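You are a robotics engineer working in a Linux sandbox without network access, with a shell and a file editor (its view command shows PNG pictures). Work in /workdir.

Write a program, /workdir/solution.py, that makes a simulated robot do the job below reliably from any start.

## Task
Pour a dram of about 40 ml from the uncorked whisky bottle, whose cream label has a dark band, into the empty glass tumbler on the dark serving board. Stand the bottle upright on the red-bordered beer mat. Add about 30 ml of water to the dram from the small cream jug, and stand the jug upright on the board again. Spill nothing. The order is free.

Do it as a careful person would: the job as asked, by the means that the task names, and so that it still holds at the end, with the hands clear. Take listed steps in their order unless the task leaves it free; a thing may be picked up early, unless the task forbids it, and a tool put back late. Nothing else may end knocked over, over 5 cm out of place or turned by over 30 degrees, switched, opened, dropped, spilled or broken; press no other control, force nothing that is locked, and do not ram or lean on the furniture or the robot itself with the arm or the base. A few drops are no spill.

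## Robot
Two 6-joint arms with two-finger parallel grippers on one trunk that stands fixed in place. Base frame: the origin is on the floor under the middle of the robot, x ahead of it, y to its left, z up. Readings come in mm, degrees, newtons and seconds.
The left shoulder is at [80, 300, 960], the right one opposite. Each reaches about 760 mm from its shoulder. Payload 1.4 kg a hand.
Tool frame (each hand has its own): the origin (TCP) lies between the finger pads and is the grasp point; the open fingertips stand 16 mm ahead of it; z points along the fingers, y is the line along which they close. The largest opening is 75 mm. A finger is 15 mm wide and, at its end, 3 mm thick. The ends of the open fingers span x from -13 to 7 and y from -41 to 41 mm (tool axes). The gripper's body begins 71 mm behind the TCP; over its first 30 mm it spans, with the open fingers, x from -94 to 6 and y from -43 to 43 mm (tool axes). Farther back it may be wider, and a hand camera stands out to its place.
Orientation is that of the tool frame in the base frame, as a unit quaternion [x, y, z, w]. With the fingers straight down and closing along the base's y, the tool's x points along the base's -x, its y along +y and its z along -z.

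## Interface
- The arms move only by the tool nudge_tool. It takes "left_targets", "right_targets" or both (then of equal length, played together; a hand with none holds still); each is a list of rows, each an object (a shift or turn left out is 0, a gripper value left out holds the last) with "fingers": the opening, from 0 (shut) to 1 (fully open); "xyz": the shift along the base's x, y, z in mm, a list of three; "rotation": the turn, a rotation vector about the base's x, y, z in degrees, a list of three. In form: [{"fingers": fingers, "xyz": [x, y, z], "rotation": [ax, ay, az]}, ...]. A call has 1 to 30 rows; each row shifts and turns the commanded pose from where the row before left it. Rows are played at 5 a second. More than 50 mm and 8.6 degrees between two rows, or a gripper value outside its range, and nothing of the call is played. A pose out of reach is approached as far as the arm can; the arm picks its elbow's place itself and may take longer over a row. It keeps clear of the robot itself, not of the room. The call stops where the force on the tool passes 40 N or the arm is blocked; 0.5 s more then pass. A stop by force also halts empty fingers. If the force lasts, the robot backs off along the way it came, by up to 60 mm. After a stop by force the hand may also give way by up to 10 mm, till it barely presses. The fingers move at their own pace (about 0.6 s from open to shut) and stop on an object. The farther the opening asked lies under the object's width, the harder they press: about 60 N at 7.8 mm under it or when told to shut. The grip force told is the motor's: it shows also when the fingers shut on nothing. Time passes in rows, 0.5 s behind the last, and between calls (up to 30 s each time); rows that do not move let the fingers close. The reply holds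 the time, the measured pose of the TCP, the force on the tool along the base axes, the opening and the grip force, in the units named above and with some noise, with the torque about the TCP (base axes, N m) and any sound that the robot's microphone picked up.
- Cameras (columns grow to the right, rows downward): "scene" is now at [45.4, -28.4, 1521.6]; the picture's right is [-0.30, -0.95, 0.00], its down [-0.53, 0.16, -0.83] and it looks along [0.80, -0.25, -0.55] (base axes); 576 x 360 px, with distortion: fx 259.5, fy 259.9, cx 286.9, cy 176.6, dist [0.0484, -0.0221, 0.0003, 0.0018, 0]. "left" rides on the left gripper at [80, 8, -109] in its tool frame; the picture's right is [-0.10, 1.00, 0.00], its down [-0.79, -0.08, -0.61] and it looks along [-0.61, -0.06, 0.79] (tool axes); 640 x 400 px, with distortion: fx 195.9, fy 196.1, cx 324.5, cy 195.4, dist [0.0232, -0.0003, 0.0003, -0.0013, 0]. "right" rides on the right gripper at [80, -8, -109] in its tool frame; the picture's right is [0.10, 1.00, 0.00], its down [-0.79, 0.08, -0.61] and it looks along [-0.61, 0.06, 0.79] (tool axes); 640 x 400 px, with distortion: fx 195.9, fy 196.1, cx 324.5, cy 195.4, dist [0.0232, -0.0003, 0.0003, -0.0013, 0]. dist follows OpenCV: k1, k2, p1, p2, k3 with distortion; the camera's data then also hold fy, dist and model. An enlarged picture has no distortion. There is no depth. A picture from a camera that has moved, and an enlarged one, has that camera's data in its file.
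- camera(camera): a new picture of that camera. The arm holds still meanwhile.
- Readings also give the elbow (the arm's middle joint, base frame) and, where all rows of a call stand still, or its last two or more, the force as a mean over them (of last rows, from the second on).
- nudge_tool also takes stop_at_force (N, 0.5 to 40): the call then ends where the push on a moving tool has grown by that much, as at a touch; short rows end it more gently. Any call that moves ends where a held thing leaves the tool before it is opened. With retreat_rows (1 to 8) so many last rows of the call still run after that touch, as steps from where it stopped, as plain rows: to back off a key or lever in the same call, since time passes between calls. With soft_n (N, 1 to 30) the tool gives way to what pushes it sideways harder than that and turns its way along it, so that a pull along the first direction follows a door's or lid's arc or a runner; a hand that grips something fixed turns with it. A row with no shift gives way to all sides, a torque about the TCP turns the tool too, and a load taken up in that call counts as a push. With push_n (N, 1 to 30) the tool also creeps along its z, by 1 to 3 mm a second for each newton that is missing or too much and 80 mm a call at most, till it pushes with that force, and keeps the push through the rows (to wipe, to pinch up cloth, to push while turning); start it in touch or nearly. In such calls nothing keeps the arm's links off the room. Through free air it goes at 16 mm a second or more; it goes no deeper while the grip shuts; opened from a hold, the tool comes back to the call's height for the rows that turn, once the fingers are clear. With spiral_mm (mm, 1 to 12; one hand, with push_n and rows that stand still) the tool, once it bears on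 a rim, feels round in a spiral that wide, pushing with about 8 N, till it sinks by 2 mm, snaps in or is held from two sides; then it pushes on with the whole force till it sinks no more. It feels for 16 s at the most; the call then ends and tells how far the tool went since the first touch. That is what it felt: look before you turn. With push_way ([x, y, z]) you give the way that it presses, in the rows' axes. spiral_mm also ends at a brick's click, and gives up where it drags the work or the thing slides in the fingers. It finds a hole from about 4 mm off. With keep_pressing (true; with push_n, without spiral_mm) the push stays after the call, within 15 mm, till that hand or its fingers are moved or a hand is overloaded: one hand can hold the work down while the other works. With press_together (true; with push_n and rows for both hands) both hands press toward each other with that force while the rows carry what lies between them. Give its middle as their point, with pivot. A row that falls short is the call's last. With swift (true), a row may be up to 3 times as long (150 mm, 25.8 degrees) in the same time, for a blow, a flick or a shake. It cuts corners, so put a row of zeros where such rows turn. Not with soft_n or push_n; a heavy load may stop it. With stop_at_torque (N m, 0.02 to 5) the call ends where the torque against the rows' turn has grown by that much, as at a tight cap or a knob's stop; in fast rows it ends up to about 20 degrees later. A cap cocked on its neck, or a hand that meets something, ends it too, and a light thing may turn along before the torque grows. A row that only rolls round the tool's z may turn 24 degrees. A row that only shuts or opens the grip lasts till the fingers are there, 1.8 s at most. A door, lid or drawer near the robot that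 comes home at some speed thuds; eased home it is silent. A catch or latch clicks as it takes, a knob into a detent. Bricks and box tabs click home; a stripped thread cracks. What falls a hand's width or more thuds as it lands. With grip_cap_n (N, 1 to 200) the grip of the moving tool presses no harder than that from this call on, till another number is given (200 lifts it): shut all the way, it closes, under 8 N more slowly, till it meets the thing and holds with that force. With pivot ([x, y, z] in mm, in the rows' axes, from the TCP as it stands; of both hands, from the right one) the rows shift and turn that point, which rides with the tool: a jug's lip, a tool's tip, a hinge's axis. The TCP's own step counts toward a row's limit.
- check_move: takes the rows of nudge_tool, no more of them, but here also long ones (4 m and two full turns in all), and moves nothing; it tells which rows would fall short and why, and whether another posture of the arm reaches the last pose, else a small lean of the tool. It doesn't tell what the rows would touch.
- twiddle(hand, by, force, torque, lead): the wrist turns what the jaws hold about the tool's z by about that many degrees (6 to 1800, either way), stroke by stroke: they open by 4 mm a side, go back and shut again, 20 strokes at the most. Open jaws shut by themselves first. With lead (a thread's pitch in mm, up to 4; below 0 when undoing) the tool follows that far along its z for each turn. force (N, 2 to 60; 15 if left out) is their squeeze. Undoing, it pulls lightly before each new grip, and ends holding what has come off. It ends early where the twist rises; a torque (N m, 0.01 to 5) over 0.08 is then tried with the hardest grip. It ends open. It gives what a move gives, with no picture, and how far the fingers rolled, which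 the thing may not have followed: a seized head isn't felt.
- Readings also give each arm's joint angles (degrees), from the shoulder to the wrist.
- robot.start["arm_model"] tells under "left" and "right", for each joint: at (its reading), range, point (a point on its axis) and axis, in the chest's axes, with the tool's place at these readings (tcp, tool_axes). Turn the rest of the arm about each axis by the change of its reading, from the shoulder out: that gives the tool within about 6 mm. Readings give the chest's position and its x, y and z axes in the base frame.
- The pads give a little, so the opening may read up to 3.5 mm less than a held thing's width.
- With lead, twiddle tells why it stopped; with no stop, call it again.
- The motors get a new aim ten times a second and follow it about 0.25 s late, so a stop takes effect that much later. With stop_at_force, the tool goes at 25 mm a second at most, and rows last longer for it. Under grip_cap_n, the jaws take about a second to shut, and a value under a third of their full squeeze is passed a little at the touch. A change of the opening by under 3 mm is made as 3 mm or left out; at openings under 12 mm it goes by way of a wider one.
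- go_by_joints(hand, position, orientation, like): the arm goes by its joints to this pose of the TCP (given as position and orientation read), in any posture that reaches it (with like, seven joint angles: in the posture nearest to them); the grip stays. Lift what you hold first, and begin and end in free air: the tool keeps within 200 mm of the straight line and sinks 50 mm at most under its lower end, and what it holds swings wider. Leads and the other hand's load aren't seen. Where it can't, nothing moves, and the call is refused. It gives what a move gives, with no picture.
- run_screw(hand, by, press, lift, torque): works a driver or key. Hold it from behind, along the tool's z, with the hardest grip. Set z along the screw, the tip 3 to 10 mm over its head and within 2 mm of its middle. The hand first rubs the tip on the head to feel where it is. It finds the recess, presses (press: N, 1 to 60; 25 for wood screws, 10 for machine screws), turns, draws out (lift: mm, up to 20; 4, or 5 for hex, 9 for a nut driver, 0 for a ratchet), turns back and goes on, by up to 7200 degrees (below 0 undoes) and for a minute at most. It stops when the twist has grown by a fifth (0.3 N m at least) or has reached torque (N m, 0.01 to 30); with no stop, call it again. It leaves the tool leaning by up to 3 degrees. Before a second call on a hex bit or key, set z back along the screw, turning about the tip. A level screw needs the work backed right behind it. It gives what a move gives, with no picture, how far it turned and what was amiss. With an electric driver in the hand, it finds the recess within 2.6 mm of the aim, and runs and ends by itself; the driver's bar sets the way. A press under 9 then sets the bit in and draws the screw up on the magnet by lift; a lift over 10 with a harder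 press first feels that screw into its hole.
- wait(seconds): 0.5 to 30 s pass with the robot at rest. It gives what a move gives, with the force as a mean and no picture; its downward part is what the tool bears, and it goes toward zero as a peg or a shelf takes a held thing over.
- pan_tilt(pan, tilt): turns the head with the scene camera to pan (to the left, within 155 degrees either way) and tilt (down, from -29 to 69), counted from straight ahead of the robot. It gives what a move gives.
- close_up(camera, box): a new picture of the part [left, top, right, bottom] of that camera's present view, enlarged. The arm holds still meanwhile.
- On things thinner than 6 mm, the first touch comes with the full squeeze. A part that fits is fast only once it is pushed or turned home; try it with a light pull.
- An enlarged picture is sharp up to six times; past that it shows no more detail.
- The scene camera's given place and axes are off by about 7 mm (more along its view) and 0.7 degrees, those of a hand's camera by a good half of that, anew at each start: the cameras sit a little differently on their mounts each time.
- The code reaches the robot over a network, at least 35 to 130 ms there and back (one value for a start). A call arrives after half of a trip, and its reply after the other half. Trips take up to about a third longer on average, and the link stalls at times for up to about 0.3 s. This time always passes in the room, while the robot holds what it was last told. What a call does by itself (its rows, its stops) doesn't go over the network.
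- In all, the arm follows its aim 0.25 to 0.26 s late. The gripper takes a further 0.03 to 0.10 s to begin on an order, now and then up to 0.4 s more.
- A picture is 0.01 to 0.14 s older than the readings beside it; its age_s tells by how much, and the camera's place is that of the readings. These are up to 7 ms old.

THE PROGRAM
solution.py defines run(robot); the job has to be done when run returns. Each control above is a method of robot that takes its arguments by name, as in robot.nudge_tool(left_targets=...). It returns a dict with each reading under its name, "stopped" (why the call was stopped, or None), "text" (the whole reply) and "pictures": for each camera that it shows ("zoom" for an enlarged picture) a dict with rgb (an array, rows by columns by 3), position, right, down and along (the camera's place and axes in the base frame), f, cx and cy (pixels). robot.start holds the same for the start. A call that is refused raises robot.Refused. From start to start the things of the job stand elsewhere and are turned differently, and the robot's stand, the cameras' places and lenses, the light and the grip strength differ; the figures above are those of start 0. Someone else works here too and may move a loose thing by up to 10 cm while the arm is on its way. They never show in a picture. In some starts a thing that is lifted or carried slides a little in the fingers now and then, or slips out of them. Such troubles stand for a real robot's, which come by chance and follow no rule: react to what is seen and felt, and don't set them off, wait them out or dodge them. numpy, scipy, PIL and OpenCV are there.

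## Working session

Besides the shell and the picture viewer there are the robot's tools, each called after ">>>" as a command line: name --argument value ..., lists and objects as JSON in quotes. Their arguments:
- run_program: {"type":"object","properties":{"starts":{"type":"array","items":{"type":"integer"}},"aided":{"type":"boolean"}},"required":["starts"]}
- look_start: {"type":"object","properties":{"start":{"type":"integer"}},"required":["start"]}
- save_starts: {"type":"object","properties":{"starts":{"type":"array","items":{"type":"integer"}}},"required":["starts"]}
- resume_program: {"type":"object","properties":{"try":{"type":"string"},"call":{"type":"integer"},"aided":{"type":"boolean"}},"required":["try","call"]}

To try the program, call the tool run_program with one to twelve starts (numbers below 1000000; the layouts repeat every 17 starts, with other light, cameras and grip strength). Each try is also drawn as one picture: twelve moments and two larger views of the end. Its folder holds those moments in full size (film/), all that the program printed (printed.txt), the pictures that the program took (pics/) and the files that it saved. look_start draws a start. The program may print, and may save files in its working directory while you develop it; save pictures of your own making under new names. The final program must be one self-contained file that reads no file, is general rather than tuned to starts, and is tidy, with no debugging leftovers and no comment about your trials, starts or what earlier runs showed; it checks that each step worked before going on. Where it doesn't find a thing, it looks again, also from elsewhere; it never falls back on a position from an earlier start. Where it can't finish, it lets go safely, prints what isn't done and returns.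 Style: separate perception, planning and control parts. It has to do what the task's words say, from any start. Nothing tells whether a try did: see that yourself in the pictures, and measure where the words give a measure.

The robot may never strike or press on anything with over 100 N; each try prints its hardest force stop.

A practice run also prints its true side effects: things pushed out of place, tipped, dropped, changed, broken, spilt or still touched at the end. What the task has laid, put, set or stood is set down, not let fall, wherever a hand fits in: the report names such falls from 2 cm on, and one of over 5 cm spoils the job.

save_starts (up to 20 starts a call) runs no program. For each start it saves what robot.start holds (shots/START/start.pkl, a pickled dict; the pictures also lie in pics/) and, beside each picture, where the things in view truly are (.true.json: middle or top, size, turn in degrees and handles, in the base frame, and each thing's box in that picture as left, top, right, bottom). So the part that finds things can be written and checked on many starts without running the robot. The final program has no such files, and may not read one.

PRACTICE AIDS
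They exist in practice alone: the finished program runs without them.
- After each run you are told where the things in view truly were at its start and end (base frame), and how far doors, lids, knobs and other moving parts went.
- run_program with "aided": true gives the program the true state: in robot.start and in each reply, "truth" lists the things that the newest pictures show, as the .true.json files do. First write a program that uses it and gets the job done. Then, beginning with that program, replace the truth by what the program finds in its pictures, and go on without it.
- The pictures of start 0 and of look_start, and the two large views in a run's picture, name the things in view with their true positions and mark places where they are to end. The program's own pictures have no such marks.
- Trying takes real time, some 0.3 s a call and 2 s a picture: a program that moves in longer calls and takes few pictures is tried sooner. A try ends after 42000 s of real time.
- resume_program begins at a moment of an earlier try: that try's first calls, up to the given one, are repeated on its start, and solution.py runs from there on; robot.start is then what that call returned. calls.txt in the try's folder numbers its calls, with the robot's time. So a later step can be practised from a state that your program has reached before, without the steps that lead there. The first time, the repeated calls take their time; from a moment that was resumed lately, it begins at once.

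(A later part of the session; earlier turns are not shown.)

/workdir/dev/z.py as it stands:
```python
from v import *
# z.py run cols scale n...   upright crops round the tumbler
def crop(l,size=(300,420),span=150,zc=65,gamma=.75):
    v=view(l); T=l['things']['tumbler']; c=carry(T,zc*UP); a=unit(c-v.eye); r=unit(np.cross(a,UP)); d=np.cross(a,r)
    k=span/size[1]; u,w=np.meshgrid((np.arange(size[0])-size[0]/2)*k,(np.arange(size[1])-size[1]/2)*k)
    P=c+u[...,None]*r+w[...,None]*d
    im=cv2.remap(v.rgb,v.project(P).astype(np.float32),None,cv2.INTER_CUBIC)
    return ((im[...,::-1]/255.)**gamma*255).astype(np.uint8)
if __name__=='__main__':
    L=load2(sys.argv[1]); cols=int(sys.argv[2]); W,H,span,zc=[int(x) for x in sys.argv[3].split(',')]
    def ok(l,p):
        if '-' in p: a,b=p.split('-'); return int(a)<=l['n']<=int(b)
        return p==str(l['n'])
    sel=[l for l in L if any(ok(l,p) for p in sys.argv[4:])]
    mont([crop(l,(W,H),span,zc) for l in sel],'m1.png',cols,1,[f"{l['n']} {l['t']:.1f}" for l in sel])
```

```bash
cd /workdir; cat src/f_control.py src/g_job.py src/d2_gauge.py
```

```text
# ======================================================================================
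# Control
# ======================================================================================

class Arm:
    """Moves one hand to true poses, making up for the soft joints' sag and friction."""

    def __init__(self, robot, world, side):
        self.robot, self.world, self.side = robot, world, side
        self.hand = world.hands[side]
        self.command = self.hand.chain.hand(self.hand.joints)
        self.bias = np.zeros(6)         # what the joints were last seen to miss their aim by
        self.empty_bias = self.bias
        self.moving = np.zeros(6)       # the way each joint last went
        self.aim = self.hand.joints
        self.reached_in = False         # whether something may stand between the fingers

    def _play(self, rows):
        for first in range(0, len(rows), 30):
            reply = self.robot.nudge_tool(**{self.side + "_targets": rows[first:first + 30]})
            self.world.read(reply)
            if reply["stopped"]:
                self.command = self.hand.chain.hand(self.hand.joints)
            self._check_hold()
            if reply["stopped"]:
                raise Trouble(f"the {self.side} hand was {reply['stopped'].split(';')[0]}")

    def _check_hold(self):
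        name = self.hand.held
        if name and self.hand.opening < VESSELS[name].width[0]:
            self._unload()
            raise Trouble(f"the {name} slipped out of the fingers")

    def _unload(self):
        self.hand.held, self.hand.weight = None, 0.0
        self.moving, self.bias = np.zeros(6), self.empty_bias

    def follow(self, poses, weight=None, rest=2, touching=False, gently=False):
        """Go through the poses, one a row, while the load that is borne changes to weight.

        A gentle move goes on from the last aim, and makes up only slowly for missing that.
        """
        self._check_hold()
        hand = self.hand
        joints, reached = hand.joints_for(poses), self.aim if gently else hand.joints
        weight = hand.weight if weight is None else weight
        weights = np.linspace(hand.weight, weight, len(poses) + 1)[1:]
        sags = weights[:, None] * hand.sag(joints)
        rows = []
        for aim, load, sag in zip(joints - hand.flex * sags, weights, sags):
            moves = np.abs(aim - reached) > 0.07
            self.moving = np.where(moves, np.sign(aim - reached), self.moving)
            reached = np.where(moves, aim, reached)
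            lead = FRICTION * (1 + 0.07 * load * np.array([0, 1, 1, 1, 0, 0])) * self.moving
            for step in line(self.command, hand.chain.hand(aim + lead - sag - self.bias), 45, 8):
                change = gap(self.command, step).tolist()
                rows.append({"xyz": change[:3], "rotation": change[3:]})
                self.command = step
        hand.weight, self.aim = weight, reached
        self._play(rows + [{}] * rest)
        gain = 0.12 if gently else 0.8 if rest and not touching else 0.0
        self.bias = self.bias + np.clip(gain * (hand.joints - reached), -3, 3)

    def go(self, *corners, pace=1.0, **how):
        pace *= 0.7 if self.hand.held else 1.0
        route = [self.hand.pose, *corners]
        self.follow(np.vstack([line(a, b, 35 * pace, 7 * pace, eased=True)
                               for a, b in zip(route, route[1:])]), **how)

    def settle(self, goal, within=1.5):
        for _ in range(5):
            miss = gap(self.hand.pose, goal)
            if length(miss[:3]) < within and length(miss[3:]) < 0.4 * within:
                return
            self.go(goal, pace=0.4)
        if length(gap(self.hand.pose, goal)[:3]) > within + 5:
            raise Trouble(f"the {self.side} hand does not get to its aim")

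    def travel(self, goal, within=4.0, check=None):
        """Go to the goal by a free way; stop for the check a hand's breadth before it."""
        if length(gap(self.hand.pose, goal)) < within:
            return
        route = plan_route(self.world, self.side, goal)
        if check:
            leg, halt = next((k, p) for k, ends in enumerate(zip([self.hand.pose, *route], route))
                             for p in line(*ends, 10, 90) if length(gap(p, goal)[:3]) < 90)
            self.go(*route[:leg], halt)
            check()
            route = route[leg:]
        self.go(*route)
        self.settle(goal, within)

    def rise_from_start(self):
        """Come up from in front of the counter's edge."""
        park = park_pose(self.hand)
        self.go(hand_pose((285, place_of(park)[1], 960), 0, 90), park)

    def grip(self, vessel, grip):
        """Shut the fingers on a vessel that stands between them, and lift it."""
        hand = self.hand
        self._play([{"fingers": 0.8}, {"fingers": 0.0}, {}])
        if not vessel.width[0] <= hand.opening <= vessel.width[1]:
            raise Trouble(f"the fingers did not shut on the {vessel.name}'s body")
        del self.world.things[vessel.name]
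        hand.held, hand.grip, hand.first_grip, self.empty_bias = vessel.name, grip, grip, self.bias
        start = hand.pose
        self.follow(line(start, shifted(start, 5 * UP), 1, 1), weight=vessel.weight, rest=0)
        self.go(shifted(start, LIFT * UP), pace=0.4)
        sag = hand.sag(hand.joints)
        more = sag @ (self.bias - self.empty_bias) / (sag @ sag)
        hand.weight, self.bias = hand.weight + more / 0.8, self.bias - more * sag
        self.settle(shifted(start, LIFT * UP), 4)

    def set_down(self, stand):
        """Lower the load till the surface has taken its weight over, and let go."""
        hand = self.hand
        goal = stand @ inverse(hand.grip)
        near = shifted(goal, 8 * UP)
        self.go(near, pace=0.3)
        self.settle(near)
        self.follow(line(near, goal, 1.5, 1), rest=0)
        self.bias = (self.bias + self.empty_bias) / 2
        self.follow(line(goal, shifted(goal, -1.5 * UP), 0.2, 1), weight=0.0, touching=True)
        rest = hand.pose @ hand.grip
        if abs(gap(rest, stand)[2]) > 12 or lean_of(rest) > 6:
            raise Trouble(f"the {hand.held} does not come to stand")
        self.world.things[hand.held] = stand
        self.release()

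    def release(self):
        """Open the fingers and draw them back."""
        self._unload()
        self.follow(self.hand.pose[None], rest=0)
        self._play([{"fingers": 1.0}, {}])
        self.go(backed_off(self.hand.pose, STAND_OFF), pace=0.35)
        self.reached_in = False


class Dispenser:
    """Tilts a vessel over the tumbler step by step, as the gauge tells."""

    RUN_ON = 0.8        # seconds for which the flow lasts once the tilting back is ordered
    STEP_TIME = 1.3     # seconds that a step takes
    NEAR_ENOUGH = 3.0

    def __init__(self, arm, eyes, gauge, pour):
        self.arm, self.eyes, self.gauge, self.pour = arm, eyes, gauge, pour
        self.tilt = self.tracked_at = pour.vessel.first_tilt
        self.goal = arm.hand.pose

    def _hold(self, tilt):
        return self.pour.hold(self.arm.world.pose_of("tumbler"), tilt, self.arm.hand.grip)

    def _tilt_to(self, tilt, step, rise=0.0):
        tilts = np.linspace(self.tilt, tilt, int(abs(tilt - self.tilt) / step) + 2)[1:]
        self.tilt = tilt
        self._glide(shifted(self._hold(tilts), rise * UP))

    def _glide(self, poses):
        self.goal = poses[-1]
        self.arm.follow(poses, rest=0, gently=True)

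    def _aim(self):
        self.eyes.track(self.arm.side)
        if self.arm.hand.has_slid():
            raise Trouble(f"the {self.pour.vessel.name} has slid in the fingers")
        self._glide(line(self.goal, self._hold(self.tilt), 1, 0.5, eased=True))
        self.tracked_at = self.tilt

    def _run_till(self, target):
        """Tilt on till the tumbler will hold the target once the flow has run out."""
        vessel = self.pour.vessel
        for picture in range(1, 1000):
            volume, growth = self.gauge.filling()
            if growth is None:
                if abs(self.tilt - self.tracked_at) > 8:
                    self._aim()
                step = vessel.tilt_step
            elif volume + growth * self.RUN_ON >= target:
                return
            elif picture % 3 or volume + growth * (self.RUN_ON + self.STEP_TIME) >= target:
                continue
            else:
                step = vessel.tilt_step * (0.6 if growth < 3 else 0.2)
            if self.tilt >= vessel.last_tilt:
                raise Trouble(f"no more comes out of the {vessel.name}")
            self._tilt_to(self.tilt + step, step / 2.5)

    def fill_to(self, target):
        """Pour, measure and top up; the vessel ends tilted back in any case."""
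        try:
            self._aim()
            while self.gauge.calm() < target - self.NEAR_ENOUGH:
                self._run_till(target)
                self._tilt_to(self.tilt - 7, 4, rise=3)
        finally:
            if self.arm.hand.held:
                self._tilt_to(self.pour.vessel.first_tilt, 2.5, rise=8)


# ======================================================================================
# The job
# ======================================================================================

class Job:
    MOST_ROUNDS = 24

    def __init__(self, robot):
        self.world = World(robot.start)
        self.eyes = Eyes(robot, self.world)
        self.arms = {side: Arm(robot, self.world, side) for side in self.world.hands}
        self.troubles = (Trouble, robot.Refused)
        self.poured = set()
        self.water_mark = None      # the volume at which there is enough water
        self.homes = {}             # where things stood when they were first taken
        self.shift = None           # how the tumbler was last moved

    def work(self):
        """Look, do the first thing that is left, and so on till nothing is."""
        for _ in range(self.MOST_ROUNDS):
            try:
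                self.look_round()
                left = self.left_to_do()
                if not left:
                    print("The dram is poured and watered; the bottle and the jug are put away.")
                    return
                next(iter(left.values()))()
            except self.troubles as trouble:
                print(f"Looking again, as {trouble}.")
        self.give_up()

    def give_up(self):
        for step in (self.stand_anywhere, self.clear_hands):
            try:
                step()
            except self.troubles as trouble:
                print(f"The hands are not clear, as {trouble}.")
        print("Not done: " + ("; ".join(self.left_to_do()) or "the last check") + ".")

    def left_to_do(self):
        steps = {}
        if WHISKY not in self.poured:
            steps["pour the whisky"] = partial(self.serve, WHISKY)
        if not self.stands_on("bottle", "mat", MAT_SIZE, 32):
            steps["stand the bottle on the beer mat"] = partial(self.put_away, WHISKY)
        if WATER not in self.poured:
            steps["add the water"] = partial(self.serve, WATER)
        if not self.stands_on("jug", "board", BOARD_SIZE, 28):
            steps["stand the jug on the board"] = partial(self.put_away, WATER)
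        if not self.tumbler_is_home():
            steps["put the tumbler back"] = partial(self.put_away, GLASS)
        return steps

    def stands_on(self, name, base, size, margin):
        things = self.world.things
        if name not in things or base not in things:
            return False
        place = place_of(inverse(things[base]) @ things[name])
        return bool(np.all(np.abs(place[:2]) < np.divide(size[:2], 2) - margin))

    def tumbler_is_home(self):
        at = self.world.things.get("tumbler")
        return at is not None and length(gap(at, self.homes.get("tumbler", at))[:3]) < LEEWAY + 3

    def busy_arm(self):
        return next((arm for arm in self.arms.values() if arm.hand.held), None)

    def clear_hands(self):
        for arm in sorted(self.arms.values(), key=lambda a: place_of(a.hand.pose)[0]):
            if place_of(arm.hand.pose)[2] < BOARD_Z and not arm.reached_in:
                arm.rise_from_start()
            if arm.reached_in and not arm.hand.held:
                arm.release()
            arm.travel(park_pose(arm.hand), within=25)

    def look_round(self):
        self.clear_hands()
        if "board" not in self.world.things:
            self.eyes.aim_head(0, 42)
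        self.eyes.survey()
        for side in self.arms:
            self.eyes.locate(side)

    def find(self, name):
        """A thing's pose; what the head has not seen is sought with the hands' cameras."""
        for arm in self.arms.values():
            if not self.world.knows(name) and not arm.hand.held:
                for lookout in (lookout_pose, park_pose):
                    arm.travel(lookout(arm.hand), within=25)
                    self.eyes.locate(arm.side)
                    self.eyes.seek_missing(self.eyes.panorama(arm.side))
        return self.world.pose_of(name)

    def serve(self, vessel):
        """Pour from a vessel and put it away, or make one move that prepares for that."""
        world, arm = self.world, self.busy_arm()
        self.find("tumbler")
        self.find(vessel.name)
        if not arm:
            take = (vessel is WHISKY and plan_view(world)) or plan_serving(world, vessel)
            arm = self.pick_up(take)
            if take.vessel is GLASS:
                self.shift = take
            if take.move_to is not None:
                self.stand(arm, take.move_to)
                return
        hand = arm.hand
        if hand.held == vessel.name and not hand.has_slid():
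            pour, watch = plan_pour(world, hand)
            if watch is not None:
                self.pour(arm, pour, watch)
        self.put_away(VESSELS[hand.held])

    def pick_up(self, take):
        arm, world, name = self.arms[take.side], self.world, take.vessel.name
        world.things[name] = take.at

        def sight(*cameras):
            self.eyes.locate(take.side)
            self.eyes.confirm(name, take.side, *cameras)
            return world.things[name] @ inverse(take.grip)

        before = backed_off(take.at @ inverse(take.grip), STAND_OFF)
        arm.travel(before, check=partial(sight, "scene"))
        for distance in (45, 0):
            goal = backed_off(sight(), distance)
            arm.reached_in = distance == 0
            arm.go(goal, pace=0.3)
            arm.settle(goal)
        at = world.things[name]
        arm.grip(take.vessel, inverse(arm.hand.pose) @ at)
        self.homes.setdefault(name, at)
        self.eyes.track(take.side)
        return arm

    def pour(self, arm, pour, watch):
        world, vessel, watcher = self.world, pour.vessel, self.arms[OTHER[arm.side]]

        def sight():
            self.eyes.locate(watcher.side)
            self.eyes.confirm("tumbler", watcher.side, "scene")

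        watcher.travel(watch, check=sight)
        sight()
        start = pour.hold(world.pose_of("tumbler"), vessel.first_tilt)
        arm.travel(shifted(start, 8 * UP), check=sight)
        sight()
        gauge = Gauge(self.eyes, watcher.side)
        if vessel is WATER and self.water_mark is None:
            if gauge.calm() < DRAM_ML / 2:
                raise Trouble("the dram is not seen in the tumbler")
            self.water_mark = gauge.calm_volume + WATER_ML
        target = DRAM_ML if vessel is WHISKY else self.water_mark
        Dispenser(arm, self.eyes, gauge, pour).fill_to(target)
        self.poured.add(vessel)
        print(f"The tumbler holds {gauge.calm_volume:.0f} ml after pouring from the {vessel.name}.")

    def stands_for(self, vessel):
        if vessel is WHISKY:
            if not self.world.knows("mat"):
                self.look_round()
            self.find("mat")
            return mat_stands(self.world)
        home = self.homes.get(vessel.name)
        if vessel is WATER or home is None:
            return board_stands(self.world, home)
        return stands_at(place_of(home), yaw_of(self.world.pose_of("tumbler")))

    def put_away(self, vessel):
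        arm = self.busy_arm()
        if arm:
            vessel = VESSELS[arm.hand.held]
        self.find(vessel.name)
        stands = self.stands_for(vessel)
        arm = arm or self.pick_up(plan_return(self.world, vessel, stands))
        shift = self.shift if vessel is WATER and not self.tumbler_is_home() else None
        self.stand(arm, plan_stand(self.world, arm.hand, stands, room_for(self.world, shift)))

    def stand(self, arm, stand):
        arm.travel(shifted(stand, LIFT * UP) @ inverse(arm.hand.grip))
        self.eyes.track(arm.side)
        if arm.hand.held == "bottle":
            mat = self.world.pose_of("mat")
            self.eyes.confirm("mat", "scene")
            stand = shifted(stand, gap(mat, self.world.pose_of("mat"))[:3])
        arm.set_down(stand)

    def stand_anywhere(self):
        arm = self.busy_arm()
        if arm:
            home = self.homes.get(arm.hand.held, pose())
            stands = np.vstack([stands_at(place_of(home)), board_stands(self.world)])
            stand = plan_stand(self.world, arm.hand, stands)
            arm.travel(shifted(stand, LIFT * UP) @ inverse(arm.hand.grip))
            arm.set_down(stand)


def run(robot):
    Job(robot).work()
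# ======================================================================================
# Perception: how much is in the tumbler
# ======================================================================================

class Gauge:
    """Reads the level through the tumbler's wall, with a hand's camera that holds still.

    The surface meets the wall in a ring: a light edge on the near side, a glint on the far one.
    Its height counts from the tumbler's floor, where the whisky's colour begins.
    """

    STEP = 0.25
    HEIGHTS = np.arange(-4, 54, STEP)
    RADII = np.interp(HEIGHTS, *np.transpose(TUMBLER_INSIDE)[::-1])
    HALF_RING = 0.4                 # from the ring's lower edge to the level
    FAINT, CLEAR = 0.58, 1.05       # scores of a ring, out of 1.5
    DOUBT_ML = 5.0                  # added to a reading of a stirred surface

    def __init__(self, eyes, side):
        self.eyes, self.side, self.world = eyes, side, eyes.world
        tumbler = self.world.pose_of("tumbler")
        self.frame = corners_of("tumbler", shifted(tumbler, 8 * UP), 22)
        view = eyes.look(side, self.frame)
        self.tumbler = fit([view], "tumbler", tumbler, (2, 2, 0, 0, 0, 0)).pose
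        self.outline = outline_in(view, "tumbler", self.tumbler)
        self.clearness = view.match(self.outline, self.tumbler, 1.0).mean()
        near = bearing(view.eye - place_of(self.tumbler))
        axis = place_of(self.tumbler) + self.HEIGHTS[:, None, None] * UP
        self.walls = [view.project(axis + np.multiply.outer(self.RADII, compass(around)))
                      for around in (near + np.arange(-55, 56), near + np.arange(125, 236))]
        self.floor, self.floor_seen = TUMBLER_INSIDE[0][1], False
        self.calm_volume, self.history = 0.0, []
        self.last_shades, self.grain = None, 0.0

    def _shades(self):
        """The colours along the near and the far wall in a new picture, a row for each height."""
        view = self.eyes.look(self.side, self.frame)
        if view.match(self.outline, self.tumbler, 1.0).mean() < 0.45 * self.clearness:
            raise Trouble("the tumbler is not seen where it stood")
        shade = np.log(view.rgb.astype(np.float32) + 14)
        return np.array([cv2.GaussianBlur(sample(shade, wall), (0, 0), 3.5, sigmaY=1.4)
                         for wall in self.walls])

    def _edges(self, shades):
        return np.tanh(np.gradient(shades, self.STEP, axis=1) / 0.1).mean(2)

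    def _ring(self, shades):
        """The volume under the best ring, and that ring's score; no ring gives 0 ml."""
        near, far = self._edges(shades[..., 1])
        scores = near + np.clip(near, 0, maximum_filter1d(np.abs(far), 11) / 2)
        depths = self.HEIGHTS + self.HALF_RING - self.floor
        volumes = depths * np.pi * self.RADII * TUMBLER_INSIDE[0][0] / 1000
        scores[volumes < max(7, self.world.volume - 12)] = 0
        return volumes[scores.argmax()] if scores.max() > self.FAINT else 0.0, scores.max()

    def _find_floor(self, shades):
        amber = np.gradient(np.median(shades[0, ..., 0] - shades[0, ..., 2], axis=1))
        self.floor = self.HEIGHTS[(amber - (np.abs(self.HEIGHTS - self.floor) > 2.5)).argmax()]
        self.floor_seen = True

    def _stir(self, shades):
        """How much the picture just over the tumbler's floor has changed since the last one."""
        before, self.last_shades = self.last_shades, shades
        low = np.abs(self.HEIGHTS - self.floor - 8) < 8
        return 0.0 if before is None else (shades - before)[0, low, :, 1].std()

    def calm(self):
        """Wait till the level stands, and give the volume."""
        volumes = []
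        for _ in range(12):
            self.world.read(self.eyes.robot.wait(seconds=0.6))
            shades = self._shades()
            volumes.append(self._ring(shades)[0])
            self.grain = self._stir(shades)
            if len(volumes) >= 3 and np.ptp(volumes[-3:]) < 1 and (volumes[-1] or not self.world.volume):
                if volumes[-1] and not self.floor_seen:
                    self._find_floor(shades)
                self.calm_volume = self.world.volume = self._ring(shades)[0]
                self.history = []
                return self.calm_volume
        self.world.poor_views.append(place_of(self.eyes.camera_pose(self.side)))
        raise Trouble("the level in the tumbler cannot be read")

    def filling(self):
        """The volume now and its growth in ml a second; the growth is None before any flow."""
        shades, time = self._shades(), self.world.time
        volume, score = self._ring(shades)
        stirred = self._stir(shades) > 1.5 * self.grain + 0.01
        if volume > self.calm_volume + 1.2:
            self.history.append((time, volume + self.DOUBT_ML * (score < self.CLEAR)))
        recent = [(t - time, v) for t, v in self.history if t > time - 5]
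        if len(recent) < 3:
            return self.calm_volume, 0.0 if recent or stirred else None
        times, volumes = np.transpose(recent)
        spread = times - times.mean()
        growth = np.clip(spread @ volumes / (spread @ spread + 3), 0, 8)
        volume = np.median(volumes - growth * times)
        self.world.volume = max(self.world.volume, volumes.min() / 2)
        return volume, growth
```

```bash
cd /workdir; cat src/d_eyes.py src/c2_world.py
```

```text
# ======================================================================================
# Perception: looking
# ======================================================================================

PICTURE_TIME = 0.15      # seconds


def corners_of(name, at, margin=15.0):
    """Points round a thing, to frame it in a picture."""
    kind = KINDS[name]
    around = compass(np.arange(0, 360, 45.0)) * (kind.radius + margin)
    points = np.vstack([around - margin * UP, around + (kind.height + margin) * UP])
    if name == "jug":
        points = np.vstack([points, (-70 - margin, 0, 60)])
    return carry(at, points)


class Eyes:
    """Takes the pictures and keeps the world up to date with them."""

    def __init__(self, robot, world):
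        self.robot, self.world = robot, world
        self.lenses = {name: View.of(p) for name, p in robot.start["pictures"].items()}
        self.scene_camera = None
        for side, hand in world.hands.items():
            hand.mount = self._find_mount(hand, self.lenses[side])

    @staticmethod
    def _find_mount(hand, lens):
        """Where a hand's camera sits, from how it sees the open fingers."""
        mount = inverse(hand.pose) @ lens.camera
        view, fingers = View(lens.rgb, mount, lens.focal, lens.centre, lens.dist), finger_outline()

        def score(steps, width):
            fits = view.match(fingers, pose(steps), 2 * width).mean(1)
            return fits - 0.004 * ((steps / 3.5) ** 2).sum(1)

        return shifted(mount, -climb(score, (3.5, 3.5, 3.5)))

    def camera_pose(self, camera):
        hand = self.world.hands.get(camera)
        return hand.pose @ hand.mount if hand else self.scene_camera

    def pixels(self, camera, points):
        return self.lenses[camera].pixels(carry(inverse(self.camera_pose(camera)), points))

    def faces(self, camera, point):
        pixel = self.pixels(camera, point)
        return bool(np.all((pixel > 10) & (pixel < self.lenses[camera].size - 10)))

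    def look(self, camera, points=None, box=None):
        """A new view: the camera's whole picture, or one enlarged to the points or the box."""
        if points is not None:
            size = self.lenses[camera].size
            pixels = np.clip(self.pixels(camera, points), 0, size)
            half = size / 2 * np.clip((np.ptp(pixels, axis=0) / size).max(), 1 / 6, 1)
            middle = np.clip((pixels.min(0) + pixels.max(0)) / 2, half, size - half)
            box = np.r_[middle - half, middle + half] if half[0] < 0.4 * size[0] else None
        if box is None:
            reply = self.robot.camera(camera=camera)
        else:
            reply = self.robot.close_up(camera=camera, box=box.tolist())
        view = View.of(reply["pictures"][camera if box is None else "zoom"])
        view.camera = self.camera_pose(camera)
        self.world.time += PICTURE_TIME
        view.screens = partial(self.world.obstacles, "furniture", camera)
        hand = self.world.hands.get(camera)
        for block in gripper_blocks(hand.opening) if hand else ():
            hull = cv2.convexHull(view.project(carry(hand.pose, block)).astype(np.int32))
            cv2.fillConvexPoly(view.free, hull, 0)
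        return view

    def aim_head(self, pan, tilt):
        """Turn the head, and level its camera by the room's straight edges."""
        self.robot.pan_tilt(pan=pan, tilt=tilt)
        view = View.of(self.robot.camera(camera="scene")["pictures"]["scene"])
        spin = turn(square_up(view, 0.0, (1.25, 1.25, 15))[0])
        self.world.room_yaw = -yaw_of(spin)
        axes = turn(self.world.room_yaw * UP) @ spin @ axes_of(view.camera)
        self.scene_camera = pose(view.eye, axes)

    def panorama(self, camera):
        """The counter within reach, from four enlarged pictures."""
        size = self.lenses[camera].size
        area = [(x, y, COUNTER_Z) for x in (420, 850) for y in (-500, 420)]
        area += [(x, 330, COUNTER_Z + 290) for x in (450, 800)]
        pixels = np.clip(self.pixels(camera, area), 0, size)
        low, high = pixels.min(0), pixels.max(0)
        tile = size * 0.53 * ((high - low) / size).max()
        starts = [low + (high - tile - low) * (i, j) for i in (0, 1) for j in (0, 1)]
        tiles = [self.look(camera, box=np.r_[start, start + tile])
                 for start in np.clip(starts, 0, size - tile)]
        view = stitch(tiles)
        view.screens = tiles[0].screens
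        return view

    def survey(self):
        """Find anew everything that is not in a hand; the hands must be out of the view."""
        view, things = self.panorama("scene"), self.world.things
        mat = things.get("mat")
        things.clear()
        self._seek(view, "board", grid_on(pose(), (500, 780), (-400, 100), COUNTER_Z))
        board = fit([view], "board", self.world.pose_of("board"), (9, 5, 9, 0, 0, 0.7), 0).pose
        raised = (COUNTER_Z - place_of(board)[2]) * UP
        view.camera = self.scene_camera = shifted(self.scene_camera, raised)
        things["board"] = shifted(board, raised)
        self.seek_missing(view)
        if mat is not None and "bottle" in things and length(gap(mat, things["bottle"])[:2]) < 20:
            things.setdefault("mat", mat)       # the bottle hides most of a mat under it

    def seek_missing(self, view):
        board, x, y = self.world.pose_of("board"), BOARD_SIZE[0] / 2, BOARD_SIZE[1] / 2
        on_board = grid_on(board, (10 - x, x - 9), (10 - y, y - 9), BOARD_Z)
        on_counter = grid_on(board, (-x - 45, x + 40), (y + 25, y + 450), COUNTER_Z)
        for name, areas in (("jug", (on_board, on_counter)), ("bottle", (on_counter, on_board)),
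                            ("jar", (on_board,)), ("tumbler", (on_board, on_counter)),
                            ("dasher", (on_board,)), ("mat", (on_counter,))):
            for places in areas:
                if not self.world.knows(name):
                    self._seek(view, name, places)

    def _seek(self, view, name, places):
        kind = KINDS[name]
        if name not in ("board", "mat"):
            others = Obstacles(posts=self.world.obstacles().posts)
            places = places[others.distance(places) > kind.radius - 6]
        if name == "jug":
            body = np.vstack([ring(22, z, step=18)[:, :3] for z in (20, 45, 70)])
            light = sample(view.rgb.mean(2), view.project(places[:, None] + body))
            light = np.percentile(light, 20, axis=1)
            places = places[light > 0.6 * light.max()]
        found = search(view, name, places, np.add(kind.yaws, self.world.room_yaw))
        if found.score > kind.least_score and found.share > 0.25:
            self.world.things[name] = found.pose

    def locate(self, side):
        """Find where a hand truly is: its turn by the room's edges, its place by the things."""
        hand, view = self.world.hands[side], self.look(side)
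        hand.doubt(0.5)
        span = 1.25 * np.ceil(2.5 * hand.camera_spread()[3:].max())
        spin, information = square_up(view, self.world.room_yaw, (span,) * 3)
        information = information @ inverse(np.eye(3) + 0.15 ** 2 * information)
        hand.correct(np.r_[0, 0, 0, spin], np.kron(np.diag([0, 1]), information))

        view.camera = self.camera_pose(side)
        spread = 1.3 * hand.camera_spread()
        marks = []
        for name, at in self.world.things.items():
            outline = shown_outline(view, name, at)[0][::2]
            marks.append(np.hstack([carry(at, outline[:, :3]), outline[:, 3:] @ axes_of(at).T]))
        marks, found = np.vstack(marks), np.zeros(6)
        if len(marks) < 60:
            return
        for part in (1.0, 0.25):
            def score(steps, width):
                poses = nudged(pose(), found + steps, view.eye)
                fits = view.match(marks, poses, 0.5 * width * part * spread[:3].max()).mean(1)
                return fits - 0.001 * (((found + steps) / spread) ** 2).sum(1)

            found = found + climb(score, spread * part, rounds=10)
        if score(np.zeros((1, 6)), 0.0)[0] > 0.15:
            hand.correct(-found, np.diag([1.0, 1.0, 1.0, 10.0, 10.0, 10.0]))

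    def _views_of(self, name, cameras):
        at = self.world.pose_of(name)
        middle = carry(at, KINDS[name].height / 2 * UP)
        return [self.look(c, corners_of(name, at)) for c in cameras if self.faces(c, middle)]

    def confirm(self, name, *cameras):
        """See that a standing thing is still in its place, and refine that place."""
        kind = KINDS[name]
        spread = (4, 4, 0, 0, 0, 4 if len(kind.yaws) > 1 else 0)
        found = fit(self._views_of(name, cameras), name, self.world.pose_of(name), spread)
        if found.score < kind.least_score:
            raise Trouble(f"the {name} is not seen where it stood")
        self.world.things[name] = found.pose

    def track(self, side):
        """See how the thing in a hand lies in it."""
        hand = self.world.hands[side]
        self.locate(side)
        views = self._views_of(hand.held, ("scene", "left", "right"))
        at = hand.pose @ hand.grip
        fits = [fit(views, hand.held, at, (9, 9, 12, 6, 6, 6))]
        fits += [fit(views, hand.held, at @ pose(-slide * UP), (4, 4, 4, 2, 2, 2))
                 for slide in np.arange(0, 0.17 * KINDS[hand.held].height, 14)]
        found = max(fits, key=lambda f: f.score - length(gap(at, f.pose)) / 500)
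        if found.score < KINDS[hand.held].least_score:
            raise Trouble(f"the {hand.held} is not seen in the hand")
        hand.grip = inverse(hand.pose) @ found.pose


# ======================================================================================
# Perception: what is known about the hands and the room
# ======================================================================================
# Moving bodies are covered by balls: rows of x, y, z and radius.

def moved_balls(p, balls):
    centres = carry(p, balls[:, :3])
    return np.concatenate([centres, np.broadcast_to(balls[:, 3:], centres[..., :1].shape)], -1)


@cache
def gripper_balls(opening):
    slices = ((14, -3, 3), (7, -9, 3), (0, -16, 4.5), (-7, -23, 6), (-14, -27, 7.5),
              (-22, -31, 10), (-32, -37, 14), (-44, -48, 19), (-58, -66, 24))
    fingers = [(x, side * (opening + thick) / 2, z, thick / 2)
               for z, top, thick in slices for side in (1, -1)
               for x in np.linspace(top + thick / 2, 7 - thick / 2, 3)]
    fingers += [(3, side * (opening / 2 + y), -62, 5) for y in (4, 21) for side in (1, -1)]
    body = [(x, y, -86, 20) for x in (-76, -44, -12) for y in (-32, 0, 32)]
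    motor = [(-44, 0, z, 35) for z in (-120, -150, -180)]
    camera = [(83, 0, -113, 20), (52, 0, -116, 10), (30, 0, -116, 10), (10, 0, -116, 10)]
    return np.array(fingers + body + motor + camera)


def arm_balls(chain, joints):
    frames = chain.frames(joints)
    forearm = np.array([(0, 0, 0, 50)] + [(x, 0, 55, 38) for x in np.linspace(45, 245, 5)])
    wrist = np.array([(74, 0, 55, 36), (35, 0, 35, 34)], float)
    return np.concatenate([moved_balls(frames[..., 2, :, :], forearm),
                           moved_balls(frames[..., 3, :, :], wrist)], -2)


@cache
def handle_and_spout():
    core = stroke([(-r, 0, z) for r, z in JUG_HANDLE], 6)[:, :3]
    spout = [(34, 0, 82.5, 4.5), (30, 7, 82, 5), (30, -7, 82, 5), (29, 0, 76, 5)]
    return np.vstack([np.c_[core, np.full(len(core), JUG_HANDLE_RADIUS + 0.5)], spout])


@cache
def vessel_balls(name):
    radii, heights = np.transpose({"bottle": BOTTLE, "jug": JUG, "tumbler": TUMBLER}[name])
    levels = np.linspace(radii[0], heights[-1] - radii[-1], int(heights[-1] / 17))
    balls = [(0, 0, z, np.interp(z, heights, radii)) for z in levels]
    for z, size in ((9, 9), (heights[-1] - 3, 3)):
        around = compass(np.arange(0, 360, 36.0)) * (np.interp(z, heights, radii) - size + 1)
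        balls += [(x, y, z, size) for x, y, _ in around]
    return np.vstack([balls, handle_and_spout()]) if name == "jug" else np.array(balls)


STEPPED = {"bottle": ((32.5, 190), (22, 215), (15, 274)), "dasher": ((21, 70), (14, 104), (4, 124))}


@dataclass
class Obstacles:
    frame: np.ndarray = field(default_factory=pose)     # that the boxes are given in
    boxes: list = field(default_factory=list)           # low and high corners
    posts: list = field(default_factory=list)           # x, y, z of the top, radius
    balls: list = field(default_factory=list)

    def distance(self, points):
        flat = points.reshape(-1, 3)
        nearest = np.full(len(flat), 1000.0)
        local = carry(inverse(self.frame), flat)
        for low, high in self.boxes:
            nearest = np.minimum(nearest, np.maximum(low - local, local - high).max(1))
        for x, y, top, radius in self.posts:
            out, over = np.hypot(flat[:, 0] - x, flat[:, 1] - y) - radius, flat[:, 2] - top
            nearest = np.minimum(nearest, np.where(np.minimum(out, over) > 0, np.hypot(out, over),
                                                   np.maximum(out, over)))
        for balls in self.balls:
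            for part in np.array_split(np.arange(len(flat)), 1 + len(flat) // 20000):
                gaps = cdist(flat[part], balls[:, :3]) - balls[:, 3]
                nearest[part] = np.minimum(nearest[part], gaps.min(1))
        return nearest.reshape(points.shape[:-1])

    def clearance(self, balls):
        return (self.distance(balls[..., :3]) - balls[..., 3]).min(-1)

    def sight_gap(self, eye, points):
        """How near the lines of sight to the points pass by an obstacle."""
        along = np.linspace(0.08, 0.95, 50)[:, None, None] ** 1.7
        return self.distance(points + along * (eye - points)).min(0)

    def hide(self, eye, points):
        return self.sight_gap(eye, points) < 3.0


class Hand:
    """What is known about one hand: its readings, their error, and what it holds.

    The error is a Kalman filter's estimate of six joint offsets, a shift of the whole arm and
    the share by which the arm sags more under a load than the readings tell.
    """

    def __init__(self, side, reply):
        self.side = side
        root = np.add(reply["chest position"], (60, 300 if side == "left" else -300, 0))
        self.chain = Chain(root)
        self.error = np.r_[np.zeros(9), 0.1]
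        self.cover = np.diag([0.9, 0.6, 0.9, 2.0, 1.7, 2.8, 7.0, 7.0, 5.0, 0.06]) ** 2
        self.joints = self.opening = None
        self.mount = None       # the camera's pose in the tool frame
        self.held = None        # the name of what it holds
        self.grip = None        # the pose of that in the tool frame
        self.first_grip = None  # as it was when the fingers shut
        self.weight = 0.0       # the part of its weight that the hand bears
        self.read(reply)

    def read(self, reply):
        axes = Rotation.from_quat(reply[self.side + "_orientation"]).as_matrix()
        joints = self.chain.joints(pose(reply[self.side + "_position"], axes))
        if self.joints is not None:
            self.doubt(length(joints - self.joints) / 40)
        self.joints, self.opening = joints, reply[self.side + "_opening"]

    def doubt(self, amount):
        drift = np.array([0.1, 0.1, 0.1, 0.25, 0.3, 0.3, 1, 1, 1, 0])
        self.cover = self.cover + amount * np.diag(drift ** 2)

    def sag(self, joints):
        """The joints' give under one newton of the load."""
        if not self.held:
            return np.zeros_like(joints)
        middle = carry(self.grip, 0.4 * KINDS[self.held].height * UP)
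        levers = np.degrees(self.chain.jacobian(joints, middle)[..., 2, :]) / 1000
        return -np.degrees(levers / STIFFNESS)

    def has_slid(self):
        """Whether the load has slid so far that it had better be taken anew."""
        slide = gap(inverse(self.first_grip), inverse(self.grip))
        return length(slide[:3]) > 18 or length(slide[3:5]) > 20

    @property
    def flex(self):
        return self.error[9]

    @property
    def pose(self):
        joints = self.joints + self.error[:6] + self.flex * self.weight * self.sag(self.joints)
        return shifted(self.chain.hand(joints), self.error[6:9])

    def joints_for(self, poses):
        """The readings at which the empty hand truly has these poses."""
        return self.chain.joints(shifted(poses, -self.error[6:9])) - self.error[:6]

    def _slope(self):
        jacobian = self.chain.jacobian(self.joints + self.error[:6], place_of(self.mount))
        return np.c_[jacobian, np.eye(6)[:, :3], jacobian @ self.sag(self.joints) * self.weight]

    def camera_spread(self):
        slope = self._slope()
        return np.sqrt(np.diag(slope @ self.cover @ slope.T))

    def correct(self, change, information):
        """Take in a measured shift and turn of the camera."""
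        slope = self._slope()
        self.cover = inverse(inverse(self.cover) + slope.T @ information @ slope)
        self.error = self.error + self.cover @ slope.T @ information @ change

    def balls(self, poses, opening=None, held=None, grip=None):
        """Balls on the arm, the hand and its load; as they are now, unless told otherwise."""
        if opening is None:
            opening, held, grip = self.opening, self.held, self.grip
        carried = gripper_balls(opening)
        if held:
            carried = np.vstack([carried, moved_balls(grip, vessel_balls(held))])
        return np.concatenate([moved_balls(poses, carried),
                               arm_balls(self.chain, self.chain.joints(poses))], -2)


class World:
    """The hands, and the poses of the things that stand about."""

    def __init__(self, reply):
        self.hands = {side: Hand(side, reply) for side in ("left", "right")}
        self.things = {}
        self.room_yaw = 0.0
        self.volume = 0.0       # what the tumbler is known to hold at the least
        self.poor_views = []    # places from which its level could not be read
        self.time = reply["time_s"]

    def read(self, reply):
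        self.time = reply["time_s"]
        for hand in self.hands.values():
            hand.read(reply)

    def knows(self, name):
        return name in self.things or any(hand.held == name for hand in self.hands.values())

    def pose_of(self, name):
        for hand in self.hands.values():
            if hand.held == name:
                return hand.pose @ hand.grip
        if name not in self.things:
            raise Trouble(f"the {name} was not found")
        return self.things[name]

    def supposing(self, **moves):
        """This world, were the named things to stand elsewhere or (given None) nowhere."""
        other = copy(self)
        other.things = {name: at for name, at in {**self.things, **moves}.items() if at is not None}
        return other

    def obstacles(self, *without):
        """Everything in the way, but for the named things, hands or "furniture"."""
        found = Obstacles()
        if "furniture" not in without and "board" in self.things:
            x, y, z = np.multiply(BOARD_SIZE, (0.5, 0.5, 1))
            found.frame = self.things["board"]
            found.boxes = [((-x, -y, -50), (x, y, z)),                      # board
                           ((-x - 55, -2000, -900), (900, 2000, 0)),        # counter
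                           ((x + 35, -2000, 0), (900, 2000, 2000)),         # back bar
                           ((-x, -2000, 0), (900, -y - 10, 130))]           # row of glasses
        for name, at in self.things.items():
            if name not in without + ("board", "mat"):
                steps = STEPPED.get(name, [(KINDS[name].radius, KINDS[name].height)])
                found.posts += [(*carry(at, top * UP), radius) for radius, top in steps]
                if name == "jug":
                    found.balls.append(moved_balls(at, handle_and_spout()))
        for side, hand in self.hands.items():
            if side not in without:
                found.balls.append(hand.balls(hand.pose, hand.opening))
            if hand.held and hand.held not in without:
                found.balls.append(moved_balls(hand.pose @ hand.grip, vessel_balls(hand.held)))
        return found
```

```bash
cd /workdir; cat src/b_shapes.py; cat dev/debug.py; cat dev/acc.py; cat dev/v.py
```

```text
# ======================================================================================
# Perception: what things look like
# ======================================================================================
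# An outline is an n x 6 array: points on a thing's visible edges, and the edges' directions.

def stroke(corners, step=3.0):
    """Outline along a polyline."""
    corners = np.asarray(corners, float)
    run = np.r_[0, np.cumsum(length(np.diff(corners, axis=0)))]
    at = np.arange(step / 2, run[-1], step)
    leg = np.searchsorted(run, at) - 1
    way = unit(corners[leg + 1] - corners[leg])
    return np.hstack([corners[leg] + way * (at - run[leg])[:, None], way])


def ring(radius, z, middle=0.0, half=180.0, step=3.0):
    return stroke(compass(np.linspace(middle - half, middle + half, 90)) * radius + z * UP, step)


def rectangle(half_x, half_y, z, step):
    signs = ((1, 1), (-1, 1), (-1, -1), (1, -1), (1, 1))
    return stroke([(a * half_x, b * half_y, z) for a, b in signs], step)


def flanks(profile, eye, step=3.0):
    """The two sides of a turned body with this (radius, height) profile, as seen from eye."""
    r, _, z, dr, _, dz = stroke([(r, 0, z) for r, z in profile], step).T
    cosine = (r + dr / np.maximum(dz, 1e-3) * (eye[2] - z)) / length(eye[:2])
    seen = np.abs(cosine) < 0.95
    r, z, dr, dz = (v[seen, None] for v in (r, z, dr, dz))
    sides = []
    for sign in (1, -1):
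        out = compass(bearing(eye) + sign * np.degrees(np.arccos(cosine[seen])))
        sides.append(np.hstack([out * r + z * UP, out * dr + dz * UP]))
    return np.vstack(sides)


BOTTLE = ((32.5, 3), (32.5, 163), (29, 175), (16.5, 207), (14.8, 217), (15, 224), (14.3, 274))
TUMBLER = ((32.1, 0), (34, 88))
TUMBLER_INSIDE = ((29.7, 12), (31.6, 88))
JUG = ((34, 0.5), (36, 3), (36.5, 8), (36.5, 16), (35.6, 27), (34, 42), (32, 58), (30.7, 68),
       (31.2, 76), (32.2, 86))
JUG_HANDLE = ((34, 67), (40, 76.5), (48, 80), (57, 77), (63.5, 68), (65.5, 58), (62.5, 44),
              (55, 30), (46, 20), (38, 14))
JUG_HANDLE_RADIUS = 3.7
JUG_SPOUT = 6.1
JAR = ((38.5, 0), (39, 150))
DASHER = ((21, 1), (21, 58), (11, 76), (10.5, 84))


def bottle_outline(eye):
    near = bearing(eye)
    mouth = 180 if eye[2] > 274 else 80
    return np.vstack([flanks(BOTTLE[:6], eye, 4), flanks(BOTTLE[5:], eye, 1.5),
                      ring(14.2, 274, near, mouth, 1.5), ring(15, 224, near, 80, 1.5),
                      ring(31.5, 1, near, 80), ring(32.5, 41, step=9), ring(32.5, 146, step=9)])


def tumbler_outline(eye):
    return np.vstack([flanks(TUMBLER, eye), ring(32.6, 87, step=2),
                      ring(32, 0.5, bearing(eye), 80)])


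def jug_outline(eye):
    around = np.linspace(-180, 180, 121)
    spout = JUG_SPOUT * np.exp(-(around / 20.0) ** 2)[:, None]
    parts = [flanks(JUG, eye), ring(35, 0.3, bearing(eye), 60)]
    for radius in (32.2, 28.8):
        parts.append(stroke(compass(around) * (radius + spout) + 86 * UP))
    core = stroke([(-r, 0, z) for r, z in JUG_HANDLE], 2)
    sight = unit(core[:, :3] - eye)
    back = np.linspace(5, 90, 12)[:, None, None]
    before = core[:, :3] - back * sight
    seen = ~((length(before[..., :2]) < 33) & (before[..., 2] < 86)).any(0)
    across = unit(np.cross(sight, core[:, 3:])) * JUG_HANDLE_RADIUS
    parts += [np.hstack([core[:, :3] + s * across, core[:, 3:]])[seen] for s in (1, -1)]
    return np.vstack(parts)


def jar_outline(eye):
    return np.vstack([flanks(JAR, eye, 4), ring(38, 149.5), ring(38, 0.5, bearing(eye), 80)])


def dasher_outline(eye):
    return np.vstack([flanks(DASHER, eye, 2), flanks(((3, 102), (2.3, 124)), eye, 2),
                      ring(20.5, 0.5, bearing(eye), 80, 2)])


def board_outline(eye):
    x, y, z = BOARD_SIZE[0] / 2, BOARD_SIZE[1] / 2, BOARD_SIZE[2]
    foot = rectangle(x - 0.5, y - 0.5, 0.3, 5)
    facing = np.cross(eye - foot[:, :3], foot[:, 3:])[:, 2] > 0
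    return np.vstack([rectangle(x, y, z, 5), rectangle(x - 5.5, y - 6.3, z, 5), foot[facing]])


def mat_outline(eye):
    return np.vstack([rectangle(half, half, MAT_SIZE[2], 4) for half in (47.2, 41.5, 36.8)])


@dataclass(frozen=True)
class Kind:
    outline: object
    radius: float
    height: float
    least_score: float      # of a fit that counts as found
    yaws: tuple = (0.0,)    # the turns in which it is looked for


KINDS = {
    "board": Kind(board_outline, 213, BOARD_SIZE[2], 0.3, (-3.0, 0.0, 3.0)),
    "mat": Kind(mat_outline, 66, MAT_SIZE[2], 0.3, tuple(np.arange(-45, 45, 7.5))),
    "bottle": Kind(bottle_outline, 32.5, 274, 0.25),
    "tumbler": Kind(tumbler_outline, 34, 88, 0.25),
    "jug": Kind(jug_outline, 36.5, 86, 0.25, tuple(np.arange(0, 360, 10.0))),
    "jar": Kind(jar_outline, 39, 150, 0.25),
    "dasher": Kind(dasher_outline, 21, 124, 0.25),
}


def finger_outline():
    """The open fingers as the hand's own camera sees them, in the tool frame."""
    edges = (((6.5, 39.4, 9), (6.5, 46.5, -20), (6.5, 61.7, -55)),
             ((-7.7, 37.5, 7), (-21.3, 37.5, -6), (-30.4, 37.5, -22), (-37.7, 37.5, -36)),
             ((6.5, 38.7, 5), (6.5, 39.2, -60)), ((6.5, 40, -63.5), (6.5, 58, -63.5)))
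    return np.vstack([stroke(np.multiply(e, (1, s, 1)), 1.5) for e in edges for s in (1, -1)])


def gripper_blocks(opening):
    """Corner points of convex pieces that cover the gripper in its own camera's view."""
    y = opening / 2
    finger = np.array([(7, y, 11), (7, y + 3, 11), (-22, y - 1, -4), (-60, y - 1, -50),
                       (7, y + 27, -56), (7, y + 27, -70), (7, y - 1, -70), (-60, y + 27, -70)])
    rail = [(x, s * 50, z) for x in (-2, -60) for s in (1, -1) for z in (-52, -88)]
    body = [(x, s * 32, z) for x in (-14, -60) for s in (1, -1) for z in (-70, -150)]
    return [finger, finger * (1, -1, 1), np.array(rail), np.array(body)]




# ---- development wrapper ----
import pickle as _pk, time as _tm, traceback as _tb
np.set_printoptions(precision=1,suppress=True,linewidth=200)
_LOG=[]; _TXT=[]; _ST={'n':0,'pic':0,'t':0,'stack':[],'truth':{}}
def say(*a,loud=False):
    s=f"{_ST['n']:3d} {_ST['t']:6.1f} "+' '.join(f'{x:.2f}' if isinstance(x,(float,np.floating)) else str(x) for x in a); _TXT.append(s)
    if loud: print(s)
class _Proxy:
    def __init__(s,r): s._r=r; s.start=r.start; s.Refused=r.Refused
    def __getattr__(s,name):
        f=getattr(s._r,name)
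        def g(**k):
            if _ST['n']>1100: raise RuntimeError('too many calls')
            r=f(**k); _ST['n']+=1; _ST['t']=r.get('time_s',_ST['t']); _ST['pic']+=len(r.get('pictures') or {})
            for t in r.get('truth') or []:
                if 'centre' in t and (t['name']!='whisky bottle' or t['size'][2]==274): _ST['truth'][t['name']]=t
            if r.get('stopped'): say('STOPPED',r['stopped'][:110],loud=True)
            snd=[l for l in r.get('text','').split('\n') if 'sound' in l.lower() or 'heard' in l.lower()]
            if snd: say('SOUND',snd,loud=True)
            return r
        return g
def _wrap(owner,name,after=None,before=None):
    f=owner[name] if isinstance(owner,dict) else getattr(owner,name)
    def g(*a,**k):
        _ST['stack'].append(name); t=_tm.process_time(); b=before(*a,**k) if before else None
        try: r=f(*a,**k)
        except Trouble as e:
            if not hasattr(e,'said'): e.said=1; say('TROUBLE','/'.join(_ST['stack']),e); print(_ST['n'],end=' ')
            raise
        finally: _ST['stack'].pop()
        _ST['dt']=_tm.process_time()-t
        if after: after(r,b,*a,**k)
        return r
    if isinstance(owner,dict): owner[name]=g
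    else: setattr(owner,name,g)
def _p(P): return f"{place_of(P)} y{yaw_of(P):.0f} l{lean_of(P):.1f}"
def _h(P): return f"{place_of(P)} h{bearing(P[:3,2]):.0f} p{-np.degrees(np.arcsin(P[2,2])):.0f}"
def _things(w): return dict(w.things,**{h.held:h.pose@h.grip for h in w.hands.values() if h.held})
def _a(r,b,s,camera,*a,**k):
    r._log=dict(n=_ST['n'],pic=_ST['pic'],t=_ST['t'],tag='/'.join(_ST['stack']),cam=camera,camera=r.camera,focal=r.focal,centre=r.centre,dist=r.dist,things=_things(s.world),truth=dict(_ST['truth']),world=_pk.dumps({'yaw':s.world.room_yaw,'things':s.world.things,'hands':{k:{a:b for a,b in vars(h).items() if a!='chain'} for k,h in s.world.hands.items()}}))
    _LOG.append(r._log)
_wrap(Eyes,'look',_a)
def _a(r,b,s,side):
    h=s.world.hands[side]; _LOG[-1]['camera']=s.camera_pose(side); say('locate',side,gap(b,h.pose),'err',h.error,'w/',h.held,'dt',_ST['dt'])
_wrap(Eyes,'locate',_a,lambda s,side:s.world.hands[side].pose)
def _a(r,b,views,name,guess,*a,**k):
    if 'search' in _ST['stack'] or 'survey' in _ST['stack']: return
    for v in views:
        if hasattr(v,'_log'): v._log['things'][name]=r.pose
    per=[(v._log['cam'][0],round(float(v.match(o,r.pose).mean()),2) if len(o) else 0,round(float(sh),2)) for v in views for o,sh in [shown_outline(v,name,r.pose)]]
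    say('fit',name,gap(guess,r.pose),'score',r.score,per,'dt',_ST['dt'])
_wrap(globals(),'fit',_a)
_wrap(globals(),'search',lambda r,b,v,name,*a,**k:say('search',name,_p(r.pose),r.score,r.share,'dt',_ST['dt']))
def _a(r,b,s,*a,**k):
    for l in _LOG[b:]: l['things']=_things(s.world); l['camera']=s.scene_camera if l['cam']=='scene' else l['camera']
_wrap(Eyes,'survey',_a,lambda *a,**k:len(_LOG))
_wrap(globals(),'plan_serving',lambda r,b,*a,**k:say('take',r.vessel.name,r.side,_h(r.at@inverse(r.grip)),'d %.0f'%-bearing(inverse(r.grip)[:3,2]),'' if r.move_to is None else 'MOVE '+_p(r.move_to),'dt',_ST['dt']))
_wrap(globals(),'plan_pour',lambda r,b,*a,**k:say('pour',r[0] and (r[0].heading,r[0].skew,r[0].raised+r[0].heights[::4]),r[1] is not None and _h(r[1]),'dt',_ST['dt']))
_wrap(globals(),'plan_stand',lambda r,b,*a,**k:say('stand',_p(r),'dt',_ST['dt']))
_wrap(globals(),'plan_route',lambda r,b,w,side,g:say('route',side,*[place_of(p).round() for p in r],'dt',_ST['dt']))
_wrap(Arm,'follow',lambda r,b,s,poses,**k:say('  follow',s.side,len(poses),place_of(poses[-1]),'miss',gap(poses[-1],s.hand.pose),'bias',s.bias,'w',s.hand.weight,'o',s.hand.opening))
_wrap(Gauge,'__init__')
_wrap(Gauge,'_ring',lambda r,b,*a,**k:_ST.update(line=r[0],top=r[1]))
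_wrap(Gauge,'calm',lambda r,b,*a,**k:say('calm',r,_ST['top'],a[0].floor))
_wrap(Gauge,'filling',lambda r,b,*a,**k:r[1] is None or say('fill line',_ST['line'],'top',_ST['top'],'->',*r))
_wrap(Dispenser,'_tilt_to',lambda r,b,s,t,*a,**k:say('tilt',t,'is',lean_of(s.arm.hand.pose@s.arm.hand.grip)))
for _c,_ns in((Eyes,'confirm track'),(Arm,'grip set_down release settle travel'),(Job,'look_round pick_up pour put_away stand give_up')):
    for _n in _ns.split(): _wrap(_c,_n,None,(lambda n:lambda *a,**k:say('>',n))(_n) if _c is Job or _n in('grip','set_down','release') else None)
Job.MOST_ROUNDS=14
_run=run
def run(robot):
    try:
        P=_Proxy(robot)
        if robot.start.get('time_s',1)>0:
            P.start=dict(P.wait(seconds=.5),pictures={c:P.camera(camera=c)['pictures'][c] for c in('scene','left','right')})
            J=Job(P); J.poured.add(WHISKY); J.eyes.aim_head(0,42); J.work()
        else: _run(P)
    except Trouble: pass
    except Exception: print(_tb.format_exc()[-500:])
    finally:
        _pk.dump(_LOG,open('log2.pkl','wb')); open('trace.txt','w').write('\n'.join(_TXT)+'\n')
from z import *
# acc.py runglob... : per pour: a frame in the middle, what moved (summed), last frame
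ims=[];labs=[]
for run in sorted(sum((glob.glob('/workdir/runs/'+a) for a in sys.argv[2:]),[])):
    L=load2(os.path.basename(run)); segs=[]
    for l in L:
        if l['tag'].endswith('__init__'): segs.append([])
        elif l['tag'].endswith(('filling','calm')): segs[-1].append(l)
    for S in segs:
        held=[h['held'] for h in pickle.loads(S[0]['world'])['hands'].values() if h['held']][0]
        if held[0] not in sys.argv[1]: continue
        C=np.array([crop(l,(300,380),190,62) for l in S]).astype(np.float32)
        D=np.minimum(np.abs(C[1:-1]-C[:-2]).max(-1),np.abs(C[1:-1]-C[2:]).max(-1))
        k=np.argsort((D>25).sum((1,2)))[-3]+1
        A=np.clip((D>22).sum(0)*50,0,255); B=C[k].copy()*.7; B[...,2]=np.maximum(B[...,2],A)
        ims+=[x.astype(np.uint8) for x in(C[k],B,C[-1])]; labs+=[run[14:],'','']
mont(ims,'m1.png',min(6,len(ims)),1,labs)
from tools import *
def load2(run):
    run=sorted(glob.glob('/workdir/runs/'+run))[-1]
    L=pickle.load(open(run+'/log2.pkl','rb'))
    files=sorted((f for f in glob.glob(run+'/pics/*.png') if '/000_' not in f),key=lambda f:int(os.path.basename(f).split('_')[0]))
    for l in L: l['file']=files[l['pic']-1] if l['pic']<=len(files) else None
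    return L
def view(l): return View(cv2.imread(l['file'])[...,::-1].copy(),l['camera'],l['focal'],l['centre'],l['dist'])
def getworld(l):
    d=pickle.loads(l['world']); w=World.__new__(World); w.room_yaw=d['yaw']; w.things=d['things']; w.hands={}
    for k,h in d['hands'].items():
        H=Hand.__new__(Hand); vars(H).update(h); H.chain=Chain((60,300 if k=='left' else -300,960)); w.hands[k]=H
    return w
if __name__=='__main__':
    L=load2(sys.argv[1]); pats=sys.argv[4:]; raw='raw' in pats
    def ok(l,p):
        if '-' in p: a,b=p.split('-'); return int(a)<=l['n']<=int(b)
        return p==str(l['n']) if p.isdigit() else l['tag'].endswith(p)
    sel=[l for l in L if any(ok(l,p) for p in pats)]
    mont([draw(view(l),{} if raw else l['things'],gamma=.75) for l in sel],'m1.png',int(sys.argv[2]),float(sys.argv[3]),[f"{l['n']} {l['cam']} {l['tag'][-30:]}" for l in sel])
```

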